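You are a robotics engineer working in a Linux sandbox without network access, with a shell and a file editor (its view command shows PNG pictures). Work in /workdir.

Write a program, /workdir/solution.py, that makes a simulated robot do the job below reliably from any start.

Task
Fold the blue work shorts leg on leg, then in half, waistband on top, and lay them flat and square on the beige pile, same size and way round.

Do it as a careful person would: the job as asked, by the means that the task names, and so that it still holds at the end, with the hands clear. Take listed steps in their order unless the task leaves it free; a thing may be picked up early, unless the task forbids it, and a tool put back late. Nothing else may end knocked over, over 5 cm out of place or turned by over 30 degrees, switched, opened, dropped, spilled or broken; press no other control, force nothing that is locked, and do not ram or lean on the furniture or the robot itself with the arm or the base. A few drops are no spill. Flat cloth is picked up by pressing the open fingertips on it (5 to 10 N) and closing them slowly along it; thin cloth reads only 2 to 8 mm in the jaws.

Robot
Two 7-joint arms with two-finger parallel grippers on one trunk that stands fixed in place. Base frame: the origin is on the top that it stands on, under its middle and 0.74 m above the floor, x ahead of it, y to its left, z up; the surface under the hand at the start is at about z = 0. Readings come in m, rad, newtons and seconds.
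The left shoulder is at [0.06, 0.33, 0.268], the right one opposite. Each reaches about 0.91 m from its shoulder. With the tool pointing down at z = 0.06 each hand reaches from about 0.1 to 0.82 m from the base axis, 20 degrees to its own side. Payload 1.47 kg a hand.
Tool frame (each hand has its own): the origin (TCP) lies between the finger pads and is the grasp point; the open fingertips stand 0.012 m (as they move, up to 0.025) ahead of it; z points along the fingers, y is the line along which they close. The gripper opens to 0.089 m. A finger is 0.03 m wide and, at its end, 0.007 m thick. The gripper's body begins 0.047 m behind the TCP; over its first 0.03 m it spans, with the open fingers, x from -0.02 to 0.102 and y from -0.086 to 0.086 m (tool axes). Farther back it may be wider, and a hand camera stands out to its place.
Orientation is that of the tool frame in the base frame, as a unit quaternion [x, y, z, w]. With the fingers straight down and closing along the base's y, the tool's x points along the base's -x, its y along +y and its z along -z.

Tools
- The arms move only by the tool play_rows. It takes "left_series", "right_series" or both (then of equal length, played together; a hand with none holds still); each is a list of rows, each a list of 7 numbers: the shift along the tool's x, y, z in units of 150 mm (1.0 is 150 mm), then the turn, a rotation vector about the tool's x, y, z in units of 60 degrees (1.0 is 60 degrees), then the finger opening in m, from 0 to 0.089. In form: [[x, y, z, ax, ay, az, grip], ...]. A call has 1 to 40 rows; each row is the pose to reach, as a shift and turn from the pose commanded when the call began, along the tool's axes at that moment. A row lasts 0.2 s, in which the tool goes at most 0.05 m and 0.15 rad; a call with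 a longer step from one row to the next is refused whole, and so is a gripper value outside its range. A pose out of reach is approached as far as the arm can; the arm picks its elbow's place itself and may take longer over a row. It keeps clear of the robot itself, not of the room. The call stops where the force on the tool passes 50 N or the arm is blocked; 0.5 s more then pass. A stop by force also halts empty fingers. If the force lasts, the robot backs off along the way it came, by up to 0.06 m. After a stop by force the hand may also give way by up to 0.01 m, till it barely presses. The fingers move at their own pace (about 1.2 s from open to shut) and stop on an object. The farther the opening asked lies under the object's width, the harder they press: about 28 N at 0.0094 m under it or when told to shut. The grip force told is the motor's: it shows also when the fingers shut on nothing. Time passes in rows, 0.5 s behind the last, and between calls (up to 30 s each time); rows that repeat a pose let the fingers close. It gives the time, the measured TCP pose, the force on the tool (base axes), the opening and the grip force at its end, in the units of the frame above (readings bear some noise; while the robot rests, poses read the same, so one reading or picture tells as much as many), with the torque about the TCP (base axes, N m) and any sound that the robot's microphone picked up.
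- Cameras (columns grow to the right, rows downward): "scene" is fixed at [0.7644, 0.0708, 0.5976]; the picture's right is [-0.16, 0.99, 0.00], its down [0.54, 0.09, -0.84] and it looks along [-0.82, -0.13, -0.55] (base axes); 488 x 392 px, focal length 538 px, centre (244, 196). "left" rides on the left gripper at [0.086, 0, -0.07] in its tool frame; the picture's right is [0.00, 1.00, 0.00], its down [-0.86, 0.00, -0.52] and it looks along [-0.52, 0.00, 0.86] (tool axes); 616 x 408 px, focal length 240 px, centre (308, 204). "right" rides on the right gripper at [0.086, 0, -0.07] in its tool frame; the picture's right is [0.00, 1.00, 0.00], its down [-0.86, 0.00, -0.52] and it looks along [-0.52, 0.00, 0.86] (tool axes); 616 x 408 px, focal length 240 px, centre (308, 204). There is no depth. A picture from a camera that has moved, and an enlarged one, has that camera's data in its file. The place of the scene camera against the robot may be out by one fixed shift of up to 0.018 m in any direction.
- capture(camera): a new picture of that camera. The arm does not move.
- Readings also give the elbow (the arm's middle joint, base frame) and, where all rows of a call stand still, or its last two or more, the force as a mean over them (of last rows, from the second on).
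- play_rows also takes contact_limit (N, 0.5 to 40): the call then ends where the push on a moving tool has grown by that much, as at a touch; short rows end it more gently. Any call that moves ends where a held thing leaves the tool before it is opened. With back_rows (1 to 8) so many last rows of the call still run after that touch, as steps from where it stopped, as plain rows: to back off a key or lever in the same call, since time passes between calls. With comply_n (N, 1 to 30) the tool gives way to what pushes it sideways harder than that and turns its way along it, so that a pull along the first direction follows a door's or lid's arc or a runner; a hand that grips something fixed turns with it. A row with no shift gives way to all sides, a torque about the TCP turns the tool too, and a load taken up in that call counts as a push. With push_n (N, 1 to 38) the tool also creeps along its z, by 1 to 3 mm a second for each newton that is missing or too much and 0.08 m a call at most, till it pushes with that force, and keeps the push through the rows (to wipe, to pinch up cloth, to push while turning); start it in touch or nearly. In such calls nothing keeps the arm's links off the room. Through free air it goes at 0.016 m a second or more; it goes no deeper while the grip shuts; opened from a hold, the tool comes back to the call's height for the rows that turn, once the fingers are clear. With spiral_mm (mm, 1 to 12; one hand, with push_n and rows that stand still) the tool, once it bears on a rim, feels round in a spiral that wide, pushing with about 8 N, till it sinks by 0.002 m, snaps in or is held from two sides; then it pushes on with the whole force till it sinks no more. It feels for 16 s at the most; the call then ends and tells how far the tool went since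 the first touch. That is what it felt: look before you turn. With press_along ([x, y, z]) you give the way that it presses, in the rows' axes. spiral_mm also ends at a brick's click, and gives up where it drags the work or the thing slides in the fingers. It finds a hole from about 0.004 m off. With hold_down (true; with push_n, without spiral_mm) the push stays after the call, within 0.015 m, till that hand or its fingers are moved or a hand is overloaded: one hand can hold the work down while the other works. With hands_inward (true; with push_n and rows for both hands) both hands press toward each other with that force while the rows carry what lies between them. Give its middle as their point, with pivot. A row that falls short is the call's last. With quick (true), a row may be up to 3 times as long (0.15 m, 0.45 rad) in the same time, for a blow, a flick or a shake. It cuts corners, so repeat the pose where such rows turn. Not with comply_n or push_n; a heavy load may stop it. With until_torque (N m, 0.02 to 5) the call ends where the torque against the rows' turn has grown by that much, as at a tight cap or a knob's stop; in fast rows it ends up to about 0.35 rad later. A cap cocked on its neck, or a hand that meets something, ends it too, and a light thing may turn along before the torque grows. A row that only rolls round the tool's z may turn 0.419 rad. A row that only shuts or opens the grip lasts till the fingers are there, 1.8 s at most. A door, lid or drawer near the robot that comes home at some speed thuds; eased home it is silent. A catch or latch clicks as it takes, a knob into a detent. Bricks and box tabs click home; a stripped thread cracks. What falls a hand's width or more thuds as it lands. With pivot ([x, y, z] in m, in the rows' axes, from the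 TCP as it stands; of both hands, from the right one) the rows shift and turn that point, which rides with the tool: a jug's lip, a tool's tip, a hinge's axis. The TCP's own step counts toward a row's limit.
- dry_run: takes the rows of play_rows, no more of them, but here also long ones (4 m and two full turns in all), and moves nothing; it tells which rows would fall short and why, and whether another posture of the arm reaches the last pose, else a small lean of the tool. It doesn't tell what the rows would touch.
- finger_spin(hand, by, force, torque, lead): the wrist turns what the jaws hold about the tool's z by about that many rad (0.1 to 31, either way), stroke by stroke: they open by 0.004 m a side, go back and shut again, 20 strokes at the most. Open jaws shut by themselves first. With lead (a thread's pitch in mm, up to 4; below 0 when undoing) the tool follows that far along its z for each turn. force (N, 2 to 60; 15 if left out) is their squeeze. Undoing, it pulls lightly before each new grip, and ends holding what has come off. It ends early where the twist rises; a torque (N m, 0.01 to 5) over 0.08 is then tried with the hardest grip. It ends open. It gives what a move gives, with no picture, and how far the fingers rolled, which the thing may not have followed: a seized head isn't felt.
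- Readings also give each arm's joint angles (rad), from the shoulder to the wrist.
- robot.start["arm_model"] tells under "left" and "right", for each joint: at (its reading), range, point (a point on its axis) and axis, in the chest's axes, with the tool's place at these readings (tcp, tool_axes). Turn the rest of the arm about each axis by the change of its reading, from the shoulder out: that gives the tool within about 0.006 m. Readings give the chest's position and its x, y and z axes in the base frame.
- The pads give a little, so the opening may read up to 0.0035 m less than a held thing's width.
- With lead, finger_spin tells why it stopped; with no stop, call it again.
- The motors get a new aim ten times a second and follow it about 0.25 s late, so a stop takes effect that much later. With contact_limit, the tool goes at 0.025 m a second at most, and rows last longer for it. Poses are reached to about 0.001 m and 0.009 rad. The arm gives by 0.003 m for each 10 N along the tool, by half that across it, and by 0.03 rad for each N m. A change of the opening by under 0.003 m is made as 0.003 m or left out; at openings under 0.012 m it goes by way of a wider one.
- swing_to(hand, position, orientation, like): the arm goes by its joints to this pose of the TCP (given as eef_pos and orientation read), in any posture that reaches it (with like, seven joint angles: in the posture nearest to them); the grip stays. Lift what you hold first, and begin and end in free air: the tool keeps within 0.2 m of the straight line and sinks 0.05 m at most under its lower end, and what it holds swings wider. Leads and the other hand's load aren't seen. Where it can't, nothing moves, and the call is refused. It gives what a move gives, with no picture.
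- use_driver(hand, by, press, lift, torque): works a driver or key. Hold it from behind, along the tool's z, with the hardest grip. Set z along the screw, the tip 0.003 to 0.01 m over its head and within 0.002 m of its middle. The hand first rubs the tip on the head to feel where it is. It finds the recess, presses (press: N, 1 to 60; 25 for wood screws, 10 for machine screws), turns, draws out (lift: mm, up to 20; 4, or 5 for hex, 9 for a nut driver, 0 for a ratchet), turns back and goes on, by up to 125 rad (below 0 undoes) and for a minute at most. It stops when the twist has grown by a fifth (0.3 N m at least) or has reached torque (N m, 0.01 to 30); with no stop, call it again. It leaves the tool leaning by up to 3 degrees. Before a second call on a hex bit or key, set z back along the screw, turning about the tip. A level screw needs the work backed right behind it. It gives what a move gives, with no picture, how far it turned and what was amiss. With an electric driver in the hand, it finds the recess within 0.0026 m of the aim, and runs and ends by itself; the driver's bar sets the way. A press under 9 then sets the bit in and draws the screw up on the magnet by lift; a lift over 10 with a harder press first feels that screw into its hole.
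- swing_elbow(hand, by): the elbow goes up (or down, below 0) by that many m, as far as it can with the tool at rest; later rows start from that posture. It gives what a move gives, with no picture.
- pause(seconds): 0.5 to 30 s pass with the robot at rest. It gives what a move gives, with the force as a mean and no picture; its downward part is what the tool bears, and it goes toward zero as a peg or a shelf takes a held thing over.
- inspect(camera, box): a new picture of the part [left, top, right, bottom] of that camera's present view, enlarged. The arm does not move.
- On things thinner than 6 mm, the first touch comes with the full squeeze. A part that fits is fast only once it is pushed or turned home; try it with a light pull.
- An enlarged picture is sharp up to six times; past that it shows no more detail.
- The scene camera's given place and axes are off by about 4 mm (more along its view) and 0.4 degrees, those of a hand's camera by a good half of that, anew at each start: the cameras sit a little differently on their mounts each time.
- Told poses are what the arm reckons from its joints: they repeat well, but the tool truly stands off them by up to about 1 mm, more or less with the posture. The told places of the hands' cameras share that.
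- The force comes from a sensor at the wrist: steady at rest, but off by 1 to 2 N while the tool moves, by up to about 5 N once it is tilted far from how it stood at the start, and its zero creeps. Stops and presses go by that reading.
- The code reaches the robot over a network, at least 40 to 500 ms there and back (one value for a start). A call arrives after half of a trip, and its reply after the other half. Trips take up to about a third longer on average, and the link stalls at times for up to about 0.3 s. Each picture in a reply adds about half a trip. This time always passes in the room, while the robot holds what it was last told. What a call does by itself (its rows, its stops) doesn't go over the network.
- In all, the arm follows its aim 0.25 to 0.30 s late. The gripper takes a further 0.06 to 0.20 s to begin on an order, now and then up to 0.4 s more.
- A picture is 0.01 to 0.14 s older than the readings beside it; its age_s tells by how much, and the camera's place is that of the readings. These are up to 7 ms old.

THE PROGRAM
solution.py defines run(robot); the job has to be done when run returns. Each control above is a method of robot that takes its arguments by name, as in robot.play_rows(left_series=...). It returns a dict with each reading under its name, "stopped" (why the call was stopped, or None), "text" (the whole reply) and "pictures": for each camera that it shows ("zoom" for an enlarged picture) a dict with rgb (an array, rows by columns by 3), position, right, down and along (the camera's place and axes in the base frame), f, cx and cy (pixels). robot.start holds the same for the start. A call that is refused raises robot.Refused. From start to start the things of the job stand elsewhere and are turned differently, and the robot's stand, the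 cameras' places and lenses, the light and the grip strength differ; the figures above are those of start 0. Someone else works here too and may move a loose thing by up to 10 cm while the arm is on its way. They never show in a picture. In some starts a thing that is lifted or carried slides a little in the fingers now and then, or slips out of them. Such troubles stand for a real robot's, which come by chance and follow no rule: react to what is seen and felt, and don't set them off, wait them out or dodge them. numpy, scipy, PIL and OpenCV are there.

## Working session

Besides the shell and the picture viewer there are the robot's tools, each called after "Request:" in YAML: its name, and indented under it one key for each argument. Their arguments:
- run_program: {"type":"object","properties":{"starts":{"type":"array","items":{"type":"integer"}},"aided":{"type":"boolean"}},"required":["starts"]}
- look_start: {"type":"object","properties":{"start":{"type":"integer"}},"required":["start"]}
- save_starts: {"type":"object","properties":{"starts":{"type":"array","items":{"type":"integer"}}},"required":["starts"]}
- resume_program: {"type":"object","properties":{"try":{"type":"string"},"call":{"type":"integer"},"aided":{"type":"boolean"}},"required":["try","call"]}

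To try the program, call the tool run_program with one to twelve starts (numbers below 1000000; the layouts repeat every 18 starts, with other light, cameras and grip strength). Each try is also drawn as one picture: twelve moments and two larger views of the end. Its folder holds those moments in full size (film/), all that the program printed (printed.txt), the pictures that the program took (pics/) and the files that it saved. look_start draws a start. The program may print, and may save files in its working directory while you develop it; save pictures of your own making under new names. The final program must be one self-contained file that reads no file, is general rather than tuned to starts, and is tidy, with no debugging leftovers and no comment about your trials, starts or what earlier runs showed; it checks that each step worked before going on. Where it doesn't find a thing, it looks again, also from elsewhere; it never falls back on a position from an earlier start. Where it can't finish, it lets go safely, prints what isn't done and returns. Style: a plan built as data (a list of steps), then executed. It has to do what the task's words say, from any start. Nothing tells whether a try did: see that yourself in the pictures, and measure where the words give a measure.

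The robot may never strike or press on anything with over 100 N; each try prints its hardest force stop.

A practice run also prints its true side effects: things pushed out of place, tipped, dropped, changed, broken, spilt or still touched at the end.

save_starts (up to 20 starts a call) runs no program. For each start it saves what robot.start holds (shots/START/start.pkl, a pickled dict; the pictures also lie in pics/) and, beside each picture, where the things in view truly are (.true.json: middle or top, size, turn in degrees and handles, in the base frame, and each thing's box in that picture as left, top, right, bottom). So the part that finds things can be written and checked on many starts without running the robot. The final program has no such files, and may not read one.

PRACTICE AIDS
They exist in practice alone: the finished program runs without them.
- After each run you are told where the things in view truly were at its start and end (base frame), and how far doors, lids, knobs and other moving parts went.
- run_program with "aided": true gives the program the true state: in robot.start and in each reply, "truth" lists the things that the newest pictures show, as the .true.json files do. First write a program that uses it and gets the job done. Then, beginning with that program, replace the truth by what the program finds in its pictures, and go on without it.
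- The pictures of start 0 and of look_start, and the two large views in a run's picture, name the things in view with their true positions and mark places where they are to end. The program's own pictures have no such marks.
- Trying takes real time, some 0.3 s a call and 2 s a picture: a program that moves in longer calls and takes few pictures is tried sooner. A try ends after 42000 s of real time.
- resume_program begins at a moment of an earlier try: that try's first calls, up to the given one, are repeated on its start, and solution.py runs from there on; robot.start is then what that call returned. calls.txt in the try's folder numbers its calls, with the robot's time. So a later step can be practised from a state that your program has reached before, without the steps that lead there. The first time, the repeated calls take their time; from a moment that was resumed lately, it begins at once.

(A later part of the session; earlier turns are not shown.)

```bash
cd /workdir; cat dev/kin.py; cat /tmp/t2.py; cp /tmp/t2.py dev/t2.py
```

```text
"""kinematic stand-in for the robot: least-norm tracking of rows"""
import sys, pickle, math
sys.path.insert(0, "/workdir/dev")
import numpy as np
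from scipy.spatial.transform import Rotation as Rot
from base import Chain, HANDS
class Refused(Exception): pass
def track(ch, q, p, R, n=4):
    for it in range(n):
        pe, Re, P, A = ch.fk(q)
        e = np.r_[p - pe, 0.3 * Rot.from_matrix(R @ Re.T).as_rotvec()]
        J = np.r_[np.cross(A, pe - P).T, 0.3 * A.T]
        dq = J.T @ np.linalg.solve(J @ J.T + 1e-4 * np.eye(6), e)
        q = np.clip(q + dq * min(1, 0.2 / max(abs(dq).max(), 1e-9)), ch.range[:, 0], ch.range[:, 1])
        if np.linalg.norm(e) < 5e-4: break
    pe, Re, P, A = ch.fk(q)
    return q, np.linalg.norm(np.r_[p - pe, 0.3 * Rot.from_matrix(R @ Re.T).as_rotvec()])
class Mock:
    Refused = Refused
    def __init__(s, layout):
        s.start = pickle.load(open(f"/workdir/shots/{layout}/start.pkl", "rb"))
        s.ch = {h: Chain(s.start, h) for h in HANDS}
        s.q = {h: np.array(s.start[h + "_joint angles"]) for h in HANDS}
        s.w = {h: 0.089 for h in HANDS}
        s.t = 0; s.trace = []; s.tag = ""
    def reply(s):
        r = dict(stopped=None, text="", t=round(s.t, 1), pictures={})
        for h in HANDS:
            p, R, P, A = s.ch[h].fk(s.q[h])
            r.update({h + "_eef_pos": list(p), h + "_orientation": list(Rot.from_matrix(R).as_quat()), h + "_wrist_force": [0, 0, 0], h + "_width": max(s.w[h], 0.007),
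                      h + "_grip_force": 0, h + "_joint angles": list(s.q[h]), h + "_elbow": list(P[3])})
        return r
    def play_rows(s, left_series=None, right_series=None, quick=False, **kw):
        ser = {h: v for h, v in (("left", left_series), ("right", right_series)) if v}
        assert len({len(v) for v in ser.values()}) == 1
        n = len(next(iter(ser.values()))); assert 1 <= n <= 40
        base = {h: s.ch[h].fk(s.q[h])[:2] for h in ser}; prev = dict(base); k = 3 if quick else 1
        for i in range(n):
            err = {}
            for h, v in ser.items():
                p0, R0 = base[h]; r = np.array(v[i])
                p = p0 + R0 @ r[:3] * 0.15; R = R0 @ Rot.from_rotvec(r[3:6] * math.pi / 3).as_matrix()
                d = Rot.from_matrix(prev[h][1].T @ R).as_rotvec()
                if np.linalg.norm(p - prev[h][0]) > 0.05 * k or np.linalg.norm(d) > 0.15 * k: raise Refused(f"step too long {h} {i}")
                assert 0 <= r[6] <= 0.089
                q0 = s.q[h]
                for f in (0.5, 1): s.q[h], e = track(s.ch[h], s.q[h], prev[h][0] + f * (p - prev[h][0]), prev[h][1] @ Rot.from_rotvec(f * d).as_matrix())
                err[h] = (e, abs(s.q[h] - q0).max())
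                prev[h] = (p, R); s.w[h] = r[6]
            s.t += 0.2; s.trace.append((s.tag, s.t, dict(s.q), err))
        s.t += 0.8
        return s.reply()
    def swing_to(s, hand, position, orientation, like):
        q0 = s.q[hand]
        q, e = track(s.ch[hand], np.array(like), np.array(position), Rot.from_quat(orientation).as_matrix(), 30)
        for f in np.linspace(0.1, 1, 10):
            s.q[hand] = q0 + f * (q - q0); s.trace.append((s.tag, s.t, dict(s.q), {hand: (e, 0)}))
        s.t += 3
        return s.reply()
    def swing_elbow(s, hand, by):
        from core import Arm, as_pose
        a = Arm(s.start, hand); q = s.q[hand]; tcp, tool, P, A = a.forward(q); pose = as_pose(tcp, tool, 0); z = P[3, 2] + by
        sw = a.swivel(q); d = 0.02 * np.sign(sw) * (1 if by < 0 else -1)
        for i in range(100):
            sw += d; q = a.solve(q, pose, sw)[0]
            if (a.forward(q)[2][3, 2] - z) * by >= 0 or abs(sw) < 0.02: break
        s.q[hand] = q; s.t += 2; s.swings = getattr(s, "swings", []) + [(s.tag, round(by, 3))]
        return s.reply()
    def pause(s, seconds): s.t += seconds; return s.reply()
import sys; sys.path.insert(0,'/workdir/dev')
from core import *
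from kin import Mock
np.set_printoptions(precision=2,suppress=True,linewidth=200)
L,R="left","right"
def report(m):
    tags=[]
    for t in m.trace:
        if not tags or tags[-1][0]!=t[0]: tags.append((t[0],[]))
        tags[-1][1].append(t)
    arm={h:Arm(m.start,h) for h in HANDS}
    for tag,tr in tags:
        s=f"{tag:10s} t{tr[-1][1]:5.1f}"
        for h in HANDS:
            if not any(h in t[3] for t in tr): s+=" "*78; continue
            ym=-9; pole=9
            for t in tr:
                tcp,_,P,A=arm[h].forward(t[2][h])
                pts=np.concatenate([np.linspace(a,b,8) for a,b in ((P[0],P[2]),(P[2],P[3]),(P[3],P[4]),(P[4],P[6]),(P[6],tcp))])
                hi=pts[(pts[:,2]>0.535)]
                if len(hi): ym=max(ym,(hi[:,1]*SIDE[h]).max())
                pole=min(pole,np.linalg.norm(pts[:,:2]-[-0.02,0],axis=1).min())
            e=max(t[3][h][0] for t in tr if h in t[3]); v=max(t[3][h][1] for t in tr if h in t[3])
            q=tr[-1][2][h]
            s+=f" | {h[0]} y{ym:5.2f} pole{pole:4.2f} e{e:5.3f} v{v:4.2f} sw{arm[h].swivel(q):5.2f} "+" ".join(f"{x:4.1f}" for x in q)
        print(s)
def side(h,p,tilt=1.35):
    d=np.array([0,-SIDE[h]])
    return np.r_[p,tilt*d,SIDE[h]*math.pi/2]
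if __name__=="__main__":
    m=Mock(7); a=Rig(m); P={h:a.arm[h].pose for h in HANDS}
    sw=float(sys.argv[1]); a.fence={L:(np.array([0,1.]),float(sys.argv[2]))}
    m.tag='init'; a.swing(R,P[R]([0.4,-0.3,0.35]),0); a.swing(L,P[L]([0.42,0.1,0.3]),sw)
    m.tag='survey'; a.move({R:[np.r_[0.4,-0.25,0.5,0.27,0,0]]},0.45)
    m.tag='pinch'; a.move({R:[P[R]([0.3,-0.25,0.13]),P[R]([0.3,-0.25,0.03])]},0.45)
    m.tag='hang'; a.move({R:[P[R]([0.3,-0.25,0.13]),P[R]([0.36,-0.15,0.55]),P[R]([0.36,-0.15,0.85])]},0.35)
    m.tag='look1'; a.move({L:[side(L,[0.54,0.1,0.45],1.2)]},0.45)
    m.tag='look2'; a.move({L:[side(L,[0.32,0.1,0.45],1.2)]},0.45)
    m.tag='grasp'; a.move({L:[side(L,[0.36,-0.03,0.35]),side(L,[0.36,-0.15,0.35])]},0.2)
    m.tag='swap'; a.move({L:[side(L,[0.36,-0.02,0.6]),P[L]([0.36,-0.12,0.85],0)],R:[P[R]([0.36,-0.3,0.65]),side(R,[0.4,-0.38,0.58],0.6)]},0.3)
    m.tag='look1'; a.move({R:[side(R,[0.54,-0.4,0.3],1.2)]},0.45)
    m.tag='look2'; a.move({R:[side(R,[0.32,-0.4,0.3],1.2)]},0.45)
    m.tag='grasp'; a.move({R:[side(R,[0.36,-0.27,0.18]),side(R,[0.36,-0.15,0.18])]},0.2)
    m.tag='spread'; a.move({L:[P[L]([0.5,0.0,0.65],0.3),P[L]([0.6,0.08,0.45],0.7)],R:[side(R,[0.5,-0.4,0.35],0.8),P[R]([0.6,-0.56,0.45],-0.8)]},0.3)
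    m.tag='lay'; a.move({L:[P[L]([0.3,0.08,0.12],0.7),P[L]([0.17,0.08,0.07],0.7)],R:[P[R]([0.3,-0.56,0.12],-0.8),P[R]([0.17,-0.56,0.05],-0.8)]},0.2)
    m.tag='survey'; a.move({L:[P[L]([0.2,0.08,0.17],0.7),P[L]([0.4,0.12,0.25])],R:[P[R]([0.2,-0.56,0.17],-0.8),np.r_[0.4,-0.25,0.5,0.27,0,0]]},0.45)
    m.tag='pinchW'; a.move({L:[P[L]([0.45,-0.12,0.13],-0.8),P[L]([0.45,-0.12,0.03],-0.8)],R:[P[R]([0.45,-0.38,0.13],0.8),P[R]([0.45,-0.38,0.03],0.8)]},0.3)
    m.tag='liftW'; a.move({L:[P[L]([0.45,-0.08,0.4],-0.4),P[L]([0.65,-0.05,0.58],0)],R:[P[R]([0.45,-0.38,0.4],0.4),P[R]([0.65,-0.4,0.58],0)]},0.3)
    m.tag='layW'; a.move({L:[P[L]([0.4,-0.05,0.2],0.7),P[L]([0.24,-0.05,0.04],0.7)],R:[P[R]([0.4,-0.4,0.2],-0.7),P[R]([0.24,-0.4,0.04],-0.7)]},0.2)
    m.tag='survey'; a.move({L:[P[L]([0.24,-0.05,0.17],0.7),P[L]([0.4,0.12,0.25])],R:[P[R]([0.24,-0.4,0.17],-0.7),np.r_[0.4,-0.25,0.5,0.27,0,0]]},0.45)
    m.tag='fold'; a.move({R:[P[R]([0.24,-0.4,0.13],-0.8),P[R]([0.24,-0.4,0.03],-0.8),P[R]([0.24,-0.22,0.17],0),P[R]([0.24,-0.05,0.04],0.8),P[R]([0.24,-0.05,0.14],0.8)]},0.2)
    m.tag='pinchN'; a.move({L:[P[L]([0.24,-0.05,0.13],0.8),P[L]([0.24,-0.05,0.03],0.8)],R:[P[R]([0.24,-0.21,0.13],-0.8),P[R]([0.24,-0.21,0.03],-0.8)]},0.3)
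    m.tag='liftN'; a.move({L:[P[L]([0.35,0,0.4],0.8),P[L]([0.2,0.15,0.6],0.8)],R:[P[R]([0.35,-0.16,0.4],-0.8),P[R]([0.22,-0.02,0.6],-0.8)]},0.3)
    m.tag='drape'; a.move({L:[P[L]([0.45,0.25,0.3],0.8),P[L]([0.2,0.18,0.06],0.8)],R:[P[R]([0.49,0.08,0.3],-0.8),P[R]([0.24,0.01,0.06],-0.8)]},0.2)
    report(m); print(m.swings)
```

```bash
cd /workdir; ls; ls dev dev/queue; wc -l dev/*.py; cat dev/core.py
```

```text
dev
pics
runs
shots
solution.py
start0
dev:
__pycache__
base.py
cmd
core.py
dbg.py
exp.py
idle
job.py
kin.py
live.py
mockrun.py
mont.py
near.py
old
prim.py
queue
see.py
send
t2.py
tops.py
trials.py
variants.py
waitall
zoom.py

dev/queue:
127_a.py.done
127_b.py.done
  152 dev/base.py
  245 dev/core.py
   35 dev/dbg.py
   37 dev/exp.py
  588 dev/job.py
   69 dev/kin.py
   30 dev/live.py
   57 dev/mockrun.py
   18 dev/mont.py
   19 dev/near.py
  111 dev/prim.py
  194 dev/see.py
   55 dev/t2.py
   27 dev/tops.py
   38 dev/trials.py
    1 dev/variants.py
   27 dev/zoom.py
 1703 total
import math
from contextlib import suppress

import cv2
import numpy as np
from scipy import ndimage as ndi
from scipy.optimize import least_squares
from scipy.spatial.transform import Rotation as Rot

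HANDS = ("left", "right")
OTHER = {"left": "right", "right": "left"}
SIDE = {"left": 1.0, "right": -1.0}
OPEN = 0.089
DOWN = np.diag([-1.0, 1.0, -1.0])
MAST = np.array([-0.02, 0.0])
HEADROOM = 0.6


class Trouble(Exception):
    """A step did not work out."""


def unit(v):
    v = np.asarray(v, float)
    return v / max(np.linalg.norm(v), 1e-9)


def wrap(angle):
    return (angle + math.pi) % (2 * math.pi) - math.pi


def heading(v):
    return math.atan2(v[1], v[0])


def toward(angle):
    return np.array([math.cos(angle), math.sin(angle)])


def left_of(v):
    return np.array([-v[1], v[0]])


def matrix(pose):
    """Tool axes of a pose [x, y, z, lean_x, lean_y, yaw].

    The fingers point down, leant by |lean| toward (lean_x, lean_y); yaw is the heading of the camera's side."""
    swing = Rot.from_rotvec([pose[4], -pose[3], 0.0])
    return (swing * Rot.from_rotvec([0.0, 0.0, pose[5] + math.pi])).as_matrix() @ DOWN


def as_pose(position, axes, near_yaw):
    z = axes[:, 2]
    lean = unit(z[:2]) * math.acos(np.clip(-z[2], -1, 1))
    x = Rot.from_rotvec([-lean[1], lean[0], 0.0]).apply(axes[:, 0])
    return np.r_[position, lean, near_yaw + wrap(heading(x) - near_yaw)]


class Arm:
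    """One arm's kinematics, from the model that the robot gives at the start."""

    def __init__(self, start, hand):
        model, chest = start["arm_model"][hand], np.array(start["chest position"])
        self.at, self.range = np.array(model["at"]), np.array(model["range"])
        self.points = np.array(model["point"]) + chest
        self.axes = np.array([unit(a) for a in model["axis"]])
        self.tcp = np.array(model["tcp"]) + chest
        self.tool = Rot.from_matrix(np.array(model["tool_axes"]).T).as_matrix()
        self.shoulder = self.points[0]

    def forward(self, q):
        turns = Rot.from_rotvec(self.axes * (q - self.at)[:, None]).as_matrix()
        R, t, points, axes = np.eye(3), np.zeros(3), [], []
        for turn, point, axis in zip(turns, self.points, self.axes):
            points.append(R @ point + t)
            axes.append(R @ axis)
            t = R @ (point - turn @ point) + t
            R = R @ turn
        return R @ self.tcp + t, R @ self.tool, np.array(points), np.array(axes)

    def swivel(self, q):
        """Angle of the elbow round the line from shoulder to wrist: 0 on top, positive to the arm's left."""
        points = self.forward(q)[2]
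        line = unit(points[4] - points[0])
        left = unit(np.r_[left_of(line), 0.0])
        elbow = points[3] - points[0]
        return math.atan2(elbow @ left, elbow @ np.cross(line, left))

    def solve(self, q, pose, swivel=None, rounds=40):
        """Joint angles for a pose, going from q by the least joint motion; also what is left of the error."""
        axes_wanted = matrix(pose)
        for _ in range(rounds):
            tcp, tool, points, axes = self.forward(q)
            error = np.r_[pose[:3] - tcp, 0.3 * Rot.from_matrix(axes_wanted @ tool.T).as_rotvec()]
            J = np.r_[np.cross(axes, tcp - points).T, 0.3 * axes.T]
            if swivel is not None:
                now = self.swivel(q)
                J = np.r_[J, [[0.1 * (self.swivel(q + 1e-3 * e) - now) / 1e-3 for e in np.eye(7)]]]
                error = np.r_[error, 0.1 * (swivel - now)]
            if np.linalg.norm(error) < 5e-4:
                break
            step = J.T @ np.linalg.solve(J @ J.T + 1e-4 * np.eye(len(J)), error)
            q = np.clip(q + step * min(1.0, 0.3 / abs(step).max()), *self.range.T)
        return q, np.linalg.norm(error)

    def links(self, q):
        """Points along the arm from the shoulder to the TCP."""
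        tcp, _, p, _ = self.forward(q)
        chain = np.array([p[0], p[2], p[3], p[4], p[6], tcp])
        return np.concatenate([np.linspace(a, b, 7) for a, b in zip(chain, chain[1:])])

    def bearing(self, point):
        return heading(np.asarray(point)[:2] - self.shoulder[:2])

    def pose(self, point, yaw=None):
        """Fingers down at a point, leant toward or away from the shoulder only as far as reach needs."""
        bearing = self.bearing(point)
        out, up = np.linalg.norm(np.asarray(point)[:2] - self.shoulder[:2]), point[2] - self.shoulder[2]
        leans = np.radians(np.arange(-40, 110, 0.5))
        wrist = np.hypot(out - 0.247 * np.sin(leans) - 0.076 * np.cos(leans),
                         up + 0.247 * np.cos(leans) - 0.076 * np.sin(leans))
        miss = np.maximum(np.maximum(0.175 - wrist, wrist - 0.61), 0)
        lean = leans[np.argmin(1000 * miss + abs(leans))]
        return np.r_[point, lean * toward(bearing), bearing if yaw is None else bearing + wrap(yaw - bearing)]


class Rig:
    """Both arms: paths as lists of poses, grips and pictures."""

    def __init__(self, robot):
        self.robot, self.reading = robot, robot.start
        self.arm = {h: Arm(robot.start, h) for h in HANDS}
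        self.grip = {h: OPEN for h in HANDS}
        self.fence = {h: (np.array([0.0, SIDE[h]]), abs(self.arm[h].shoulder[1])) for h in HANDS}
        self.yaw = {h: self.arm[h].bearing(self.read(h, "eef_pos")) for h in HANDS}

    def read(self, hand, key):
        return np.array(self.reading[f"{hand}_{key}"], float)

    def where(self, hand):
        axes = Rot.from_quat(self.read(hand, "orientation")).as_matrix()
        return as_pose(self.read(hand, "eef_pos"), axes, self.yaw[hand])

    def picture(self, camera):
        return self.robot.capture(camera=camera)["pictures"][camera]

    def play(self, poses, grips=None, **options):
        """Plays one pose a row for each hand named, with the given openings or else with the grips as they are."""
        while True:
            count = min(39, *map(len, poses.values()))
            for hand in poses if grips is None else ():
                count = self.set_elbow(hand, poses[hand][:count])
            series = {}
            for hand, path in poses.items():
                base, widths = self.where(hand), grips[hand] if grips else [self.grip[hand]] * count
                axes = matrix(base)
                series[hand + "_series"] = [
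                    [*axes.T @ (p[:3] - base[:3]) / 0.15, *Rot.from_matrix(axes.T @ matrix(p)).as_rotvec() / math.radians(60), width]
                    for p, width in zip(path, widths)]
                self.yaw[hand], self.grip[hand] = path[count - 1][5], widths[-1]
            self.reading = self.robot.play_rows(**{name: np.array(rows).tolist() for name, rows in series.items()}, **options)
            if self.reading["stopped"]:
                raise Trouble(self.reading["stopped"])
            if count == len(path):
                return
            poses = {h: [(self.where(h) + rest[count]) / 2, *rest[count:]] for h, rest in poses.items()}

    def strain(self, hand, q, path):
        """For each pose of a path followed from q: by how much the arm misses the pose, or comes too near the mast,
        what overhangs the table's end, or a posture in which its elbow may flip over."""
        arm, strains = self.arm[hand], []
        for pose in path:
            q, error = arm.solve(q, pose, rounds=8)
            links, swivel = arm.links(q), arm.swivel(q)
            faults = [error - 0.003, 0.095 - np.linalg.norm(links[:, :2] - MAST, axis=1).min(), 0.05 * (abs(swivel) - 1.3),
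                      0.02 * (abs(q[2]) - (2.2 if hand in self.fence else 1.5))]
            if hand in self.fence:
                normal, limit = self.fence[hand]
                room = np.hypot(np.maximum(limit - links[:, :2] @ normal, 0), np.maximum(HEADROOM - links[:, 2], 0))
                faults += [3 * (0.07 - room.min()), 0.1 * (SIDE[hand] * swivel + 0.12), 0.15 * (q[1] + 0.32)]
            strains.append(np.maximum(faults, 0).sum())
        return np.array(strains)

    def set_elbow(self, hand, path):
        """Raises or lowers the elbow if the path needs it; gives the number of rows for which that will do."""
        arm, q, here = self.arm[hand], self.read(hand, "joint angles"), self.where(hand)
        strains, postures = [self.strain(hand, q, [here, *path])], [q]
        if strains[0].max() < 0.008:
            return len(path)
        for swivel in np.sign(arm.swivel(q)) * np.array([0.5, 0.3, 0.7, 0.15, 0.03, 0.9, 1.1]):
            postures.append(arm.solve(q, here, swivel)[0])
            strains.append(self.strain(hand, postures[-1], [here, *path]))
        strains = np.array(strains)
        excess = np.c_[strains - strains[:, 0].min(), np.ones(len(strains))] > 0.015
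        rows = excess.argmax(1) - 1
        best = np.argmax(rows - strains.sum(1) + 0.05 * (np.arange(len(rows)) == 0))
        rise = arm.forward(postures[best])[2][3, 2] - arm.forward(q)[2][3, 2]
        if abs(rise) > 0.004:
            self.reading = self.robot.swing_elbow(hand=hand, by=float(rise))
        return max(rows[best], min(5, len(path)))

    def move(self, ways, speed=0.2, ease=False, **options):
        """Goes through the given poses (as many for each hand) at up to speed m/s."""
        knots = {h: np.array([self.where(h), *way]) for h, way in ways.items()}
        steps = [np.diff(k, axis=0) for k in knots.values()]
        length = np.max([np.maximum(np.linalg.norm(s[:, :3], axis=1), np.linalg.norm(s[:, 3:], axis=1) / 3.1)
                         for s in steps], axis=0)
        rows = np.maximum(length / (0.2 * speed), 1e-3)
        marks = np.r_[0, np.cumsum(rows if ease else np.ceil(rows))]
        if ease:
            count = math.ceil(marks[-1]) + 2
            pace = np.minimum(np.minimum(np.arange(1, count + 1), np.arange(count, 0, -1)), 3.0)
            ticks = np.cumsum(pace) / pace.sum() * marks[-1]
        else:
            ticks = np.arange(1, marks[-1] + 1)
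        if speed > 0.22:
            options["quick"] = True
        self.play({h: np.array([np.interp(ticks, marks, column) for column in k.T]).T for h, k in knots.items()}, **options)

    def set_grips(self, widths):
        self.play({h: [self.where(h)] for h in widths}, {h: [w] for h, w in widths.items()})

    def swing(self, hand, pose, swivel=None):
        """Goes to a pose by the joints, into the upright posture with the elbow at the given swivel."""
        arm = self.arm[hand]
        if swivel is None:
            swivel = -0.58 * SIDE[hand] if hand in self.fence else 0.0
        seed = np.array([-SIDE[hand] * arm.bearing(pose), -0.2, 0.0, 2.1, 0.0, 1.2, 0.0])
        q = arm.solve(seed, arm.pose(pose[:3]), 0.0)[0]
        for share in (0.33, 0.67, 1.0):
            q = arm.solve(q, share * pose + (1 - share) * arm.pose(pose[:3]), share * swivel)[0]
        self.reading = self.robot.swing_to(hand=hand, position=pose[:3].tolist(), like=q.tolist(),
                                           orientation=Rot.from_matrix(matrix(pose)).as_quat().tolist())
        self.yaw[hand] = pose[5]

    def swing_both(self, goals):
        """Swings the hands to their poses one after the other, and goes straight where no such way is found."""
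        waiting = {h: p for h, p in goals.items() if np.linalg.norm(p - self.where(h)) > 0.03}
        for hand in 2 * list(waiting):
            if hand in waiting:
                with suppress(self.robot.Refused):
                    self.swing(hand, waiting[hand])
                    del waiting[hand]
        if waiting:
            self.move({h: [p] for h, p in waiting.items()}, 0.3)
```

```bash
cd /workdir; cat dev/see.py
```

```text
from core import *

CELL = 0.0025
GRID = np.stack(np.meshgrid(np.arange(-0.2, 0.9, CELL), np.arange(-0.9, 0.9, CELL), indexing="ij"), -1)
PILE_TOP = 0.032
SEAM = np.array([(0, 0.187), (0.04, 0.187), (0.10, 0.217), (0.16, 0.244), (0.22, 0.263), (0.28, 0.275), (0.465, 0.295)])
LENGTH, CROTCH, FOLD = 0.47, 0.29, 0.267
HIPS = np.r_[SEAM[4::-1], SEAM[:5] * [1, -1]]
STRIP = np.r_[SEAM[5::-1], [(0, 0), (CROTCH - 0.03, 0)]]
FOLDED = np.array([(0, 0), (FOLD, 0), (FOLD, 0.275), (0.075, 0.29), (0.075, 0.205), (0.04, 0.187), (0, 0.187), (0, 0)])
POSTS = [((0.06, 0.33), 0.07), ((0.06, -0.33), 0.07), (MAST, 0.05)]


def project(picture, points):
    offset = points - np.array(picture["position"])
    depth = np.maximum(offset @ np.array(picture["along"]), 1e-3)
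    return np.stack([picture["cx"] - 0.5 + picture["f"] * (offset @ np.array(picture["right"])) / depth,
                     picture["cy"] - 0.5 + picture["f"] * (offset @ np.array(picture["down"])) / depth], -1)


def colours(picture):
    """Warmth (log of red over blue, which shade hardly changes) and brightness of each pixel."""
    rgb = cv2.GaussianBlur(np.asarray(picture["rgb"], np.float32), (0, 0), 0.7) + 4
    return np.log(rgb[..., 0] / rgb[..., 2]), rgb.max(-1)


def from_above(picture, image, height):
    """An image resampled on GRID in the level plane at that height; NaN where it is not in view."""
    pixels = project(picture, np.dstack([GRID, np.full(GRID.shape[:2], height)])).astype(np.float32)
    return cv2.remap(image.astype(np.float32), pixels, None, cv2.INTER_LINEAR, borderValue=math.nan)


def table_tone(picture):
    """Warmth and brightness of the bare table: the commonest bright tone just in front of the robot."""
    near = (abs(GRID[..., 0] - 0.33) < 0.2) & (abs(GRID[..., 1]) < 0.42)
    warmth, light = (from_above(picture, image, 0.0)[near] for image in colours(picture))
    bright = light > 0.7 * np.nanpercentile(light, 90)
    counts, edges = np.histogram(warmth[bright], np.arange(-0.35, 0.35, 0.005))
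    tone = edges[np.argmax(ndi.gaussian_filter1d(counts.astype(float), 2))] + 0.0025
    return tone, np.median(light[bright & (abs(warmth - tone) < 0.03)])


def blueness(picture, tone):
    """1 on blue cloth and 0 elsewhere."""
    warmth, light = colours(picture)
    core = ndi.binary_opening((warmth < tone[0] - 0.42) & (light > 0.1 * tone[1]), np.ones((2, 2)))
    return ndi.binary_dilation(core, iterations=2) & (warmth < tone[0] - 0.25)


def area(mask):
    return mask.sum() * CELL ** 2


def largest(mask):
    labels, count = ndi.label(mask)
    return labels == 1 + np.argmax(np.bincount(labels.ravel())[1:]) if count else mask


def silhouette(picture, tone):
    """For each pixel: 1 on the hanging cloth, -1 beside it, and 0 where the camera's own fingers may hide it."""
    warmth, light = colours(picture)
    blue = ndi.binary_opening(ndi.binary_closing(warmth < tone[0] - 0.25, iterations=1), iterations=2)
    blue = ndi.binary_propagation(ndi.binary_opening(blue & (warmth < tone[0] - 0.42), iterations=4), mask=blue)
    blue = ndi.binary_dilation(ndi.binary_fill_holes(ndi.binary_closing(blue, iterations=3)), iterations=2)
    hidden = light < 0.35 * tone[1]
    hidden[:int(picture["cy"] + 0.08 * picture["f"])] = False
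    hidden = ndi.binary_dilation(ndi.binary_opening(hidden & ~blue, iterations=2), iterations=5)
    return np.where(blue, 1, np.where(hidden, 0, -1))


class Box:
    """A rectangle on the table plane: its middle, its first axis and its size along and across that axis."""

    def __init__(self, middle, axis, size):
        self.middle, self.axis, self.size = np.array(middle), np.array(axis), np.array(size)

    def local(self, points):
        return (np.asarray(points)[..., :2] - self.middle) @ np.array([self.axis, left_of(self.axis)]).T

    def inside(self, points):
        """How far points are inside the rectangle (negative outside)."""
        return (self.size / 2 - abs(self.local(points))).min(-1)


def find_table(pictures, tones):
    """The rectangle along whose sides the table's tone ends most sharply."""
    step, reach = 0.0075, 1.05
    bins = np.arange(-reach, reach, step)
    views = []
    for hand, picture in pictures.items():
        warmth, light = (ndi.gaussian_filter(from_above(picture, image, 0.0), 1.5) for image in colours(picture))
        warmth, light = warmth - tones[hand][0], np.log(light / tones[hand][1])
        views.append((warmth / 0.04 - light / 0.2, (abs(warmth) < 0.1) & (light > -0.6) & (SIDE[hand] * GRID[..., 1] > 0)))
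    best = (-np.inf, None)
    for angle in np.radians(np.arange(-45, 45, 1.0)):
        axes = np.array([toward(angle), left_of(toward(angle))])
        cells = ((np.stack(np.meshgrid(bins, bins, indexing="ij"), -1) @ axes - GRID[0, 0]) / CELL).astype(np.float32)
        edges = np.zeros((2, 2, len(bins), len(bins)))
        for floorness, tablelike in views:
            f, ok = (cv2.remap(m.astype(np.float32), cells[..., 1], cells[..., 0], cv2.INTER_NEAREST) for m in (floorness, tablelike))
            for k in (0, 1):
                for end, out in enumerate((-1, 1)):
                    rise = np.nan_to_num(np.roll(f, -out, k) - np.roll(f, out, k))
                    edge = np.clip(rise - 0.3, 0, 1) * np.roll(ok, out, k) * np.roll(ok, 4 * out, k) * np.roll(ok, 8 * out, k)
                    edges[k, end] += edge.T if k else edge
        seed = np.searchsorted(bins, axes @ [0.25, 0.0])
        spans = [[c - 25, c + 25] for c in seed]
        scores = np.zeros((2, 2))
        for k in (0, 1, 0, 1):
            lines = edges[k][..., slice(*spans[1 - k])].sum(-1)
            spans[k] = [np.argmax(lines[0, :seed[k] - 20]), seed[k] + 20 + np.argmax(lines[1, seed[k] + 20:])]
            scores[k] = lines[[0, 1], spans[k]]
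        if scores.sum() > best[0]:
            ends = bins[np.array(spans)]
            best = (scores.sum(), Box(ends.mean(1) @ axes, axes[0], ends[:, 1] - ends[:, 0]))
    return best[1]


def cloth_mask(picture, tone, table, height):
    mask = (from_above(picture, blueness(picture, tone), height) > 0.5) & (table.inside(GRID) > 0.004)
    return ndi.binary_fill_holes(largest(mask))


def pile_mask(picture, tone, table):
    warmth, light = (from_above(picture, image, PILE_TOP - 0.006) for image in colours(picture))
    mask = (warmth > tone[0] + 0.17) & (light > 0.25 * tone[1]) & (table.inside(GRID) > 0.01)
    return ndi.binary_fill_holes(largest(ndi.binary_opening(mask, iterations=3)))


def depth_map(mask):
    """How far each cell of GRID is inside a mask (negative outside)."""
    return CELL * np.where(mask, ndi.distance_transform_edt(mask) - 0.5, 0.5 - ndi.distance_transform_edt(~mask))


def lookup(image, points):
    return ndi.map_coordinates(image, np.moveaxis((points - GRID[0, 0]) / CELL, -1, 0), order=1, mode="nearest")


def trace(corners, step=0.015):
    """Evenly spaced points along a polyline."""
    corners = np.asarray(corners, float)
    marks = np.r_[0, np.cumsum(np.linalg.norm(np.diff(corners, axis=0), axis=1))]
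    ticks = np.linspace(0, marks[-1], round(marks[-1] / step) + 1)
    return np.array([np.interp(ticks, marks, column) for column in corners.T]).T


def fill(polygon, step=0.025):
    """Evenly spaced points inside a polygon."""
    low, high = polygon.min(0), polygon.max(0)
    points = np.stack(np.meshgrid(*(np.arange(a + step / 2, b, step) for a, b in zip(low, high))), -1).reshape(-1, 2)
    return points[[cv2.pointPolygonTest(polygon.astype(np.float32), tuple(map(float, p)), False) >= 0 for p in points]]


class Frame:
    """Where a pair of shorts lies: the middle of the waist edge, the way to the hems, and to which side of that
    way (+1: left) the second coordinate counts."""

    def __init__(self, origin, angle, side=1.0):
        self.origin, self.angle, self.side = np.asarray(origin, float), angle, side
        self.axis = toward(angle)
        self.across = side * left_of(self.axis)

    def at(self, local):
        return self.origin + np.asarray(local) @ np.array([self.axis, self.across])

    def local(self, points):
        return (np.asarray(points)[..., :2] - self.origin) @ np.array([self.axis, self.across]).T


def fit_outline(mask, outline, sides=(1.0,), near=None):
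    """The Frame in which an outline best follows the rim of a mask, and the mean distance between the two."""
    if mask.sum() < 100:
        return None, np.inf
    depth, line, body = depth_map(mask), trace(outline), fill(outline, 0.06)

    def misfits(frame):
        return np.r_[lookup(depth, frame.at(line)), np.minimum(lookup(depth, frame.at(body)), 0)]

    origins = GRID[(depth > 0) & (depth < CELL)][::3, None]
    angles = np.radians(np.arange(0, 360, 6))
    if near:
        origins = origins[np.argsort(np.linalg.norm(origins[:, 0] - near.origin, axis=1))[:30]]
        angles = near.angle + np.radians(np.arange(-18, 19, 6))
    guesses = []
    for side in sides:
        for angle in angles:
            turned = Frame(np.zeros(2), angle, side)
            costs = (np.minimum(abs(lookup(depth, origins + turned.at(line[::2]))), 0.03).mean(1)
                     + np.clip(-lookup(depth, origins + turned.at(body)), 0, 0.03).mean(1))
            guesses.append((costs.min(), np.r_[origins[costs.argmin(), 0], angle], side))
    _, guess, side = min(guesses, key=lambda g: g[0])
    x = least_squares(lambda x: misfits(Frame(x[:2], x[2], side)), guess, loss="soft_l1", f_scale=0.004, x_scale=[1, 1, 5]).x
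    frame = Frame(x[:2], wrap(x[2]), side)
    return frame, abs(misfits(frame)).sum() / len(line)
```

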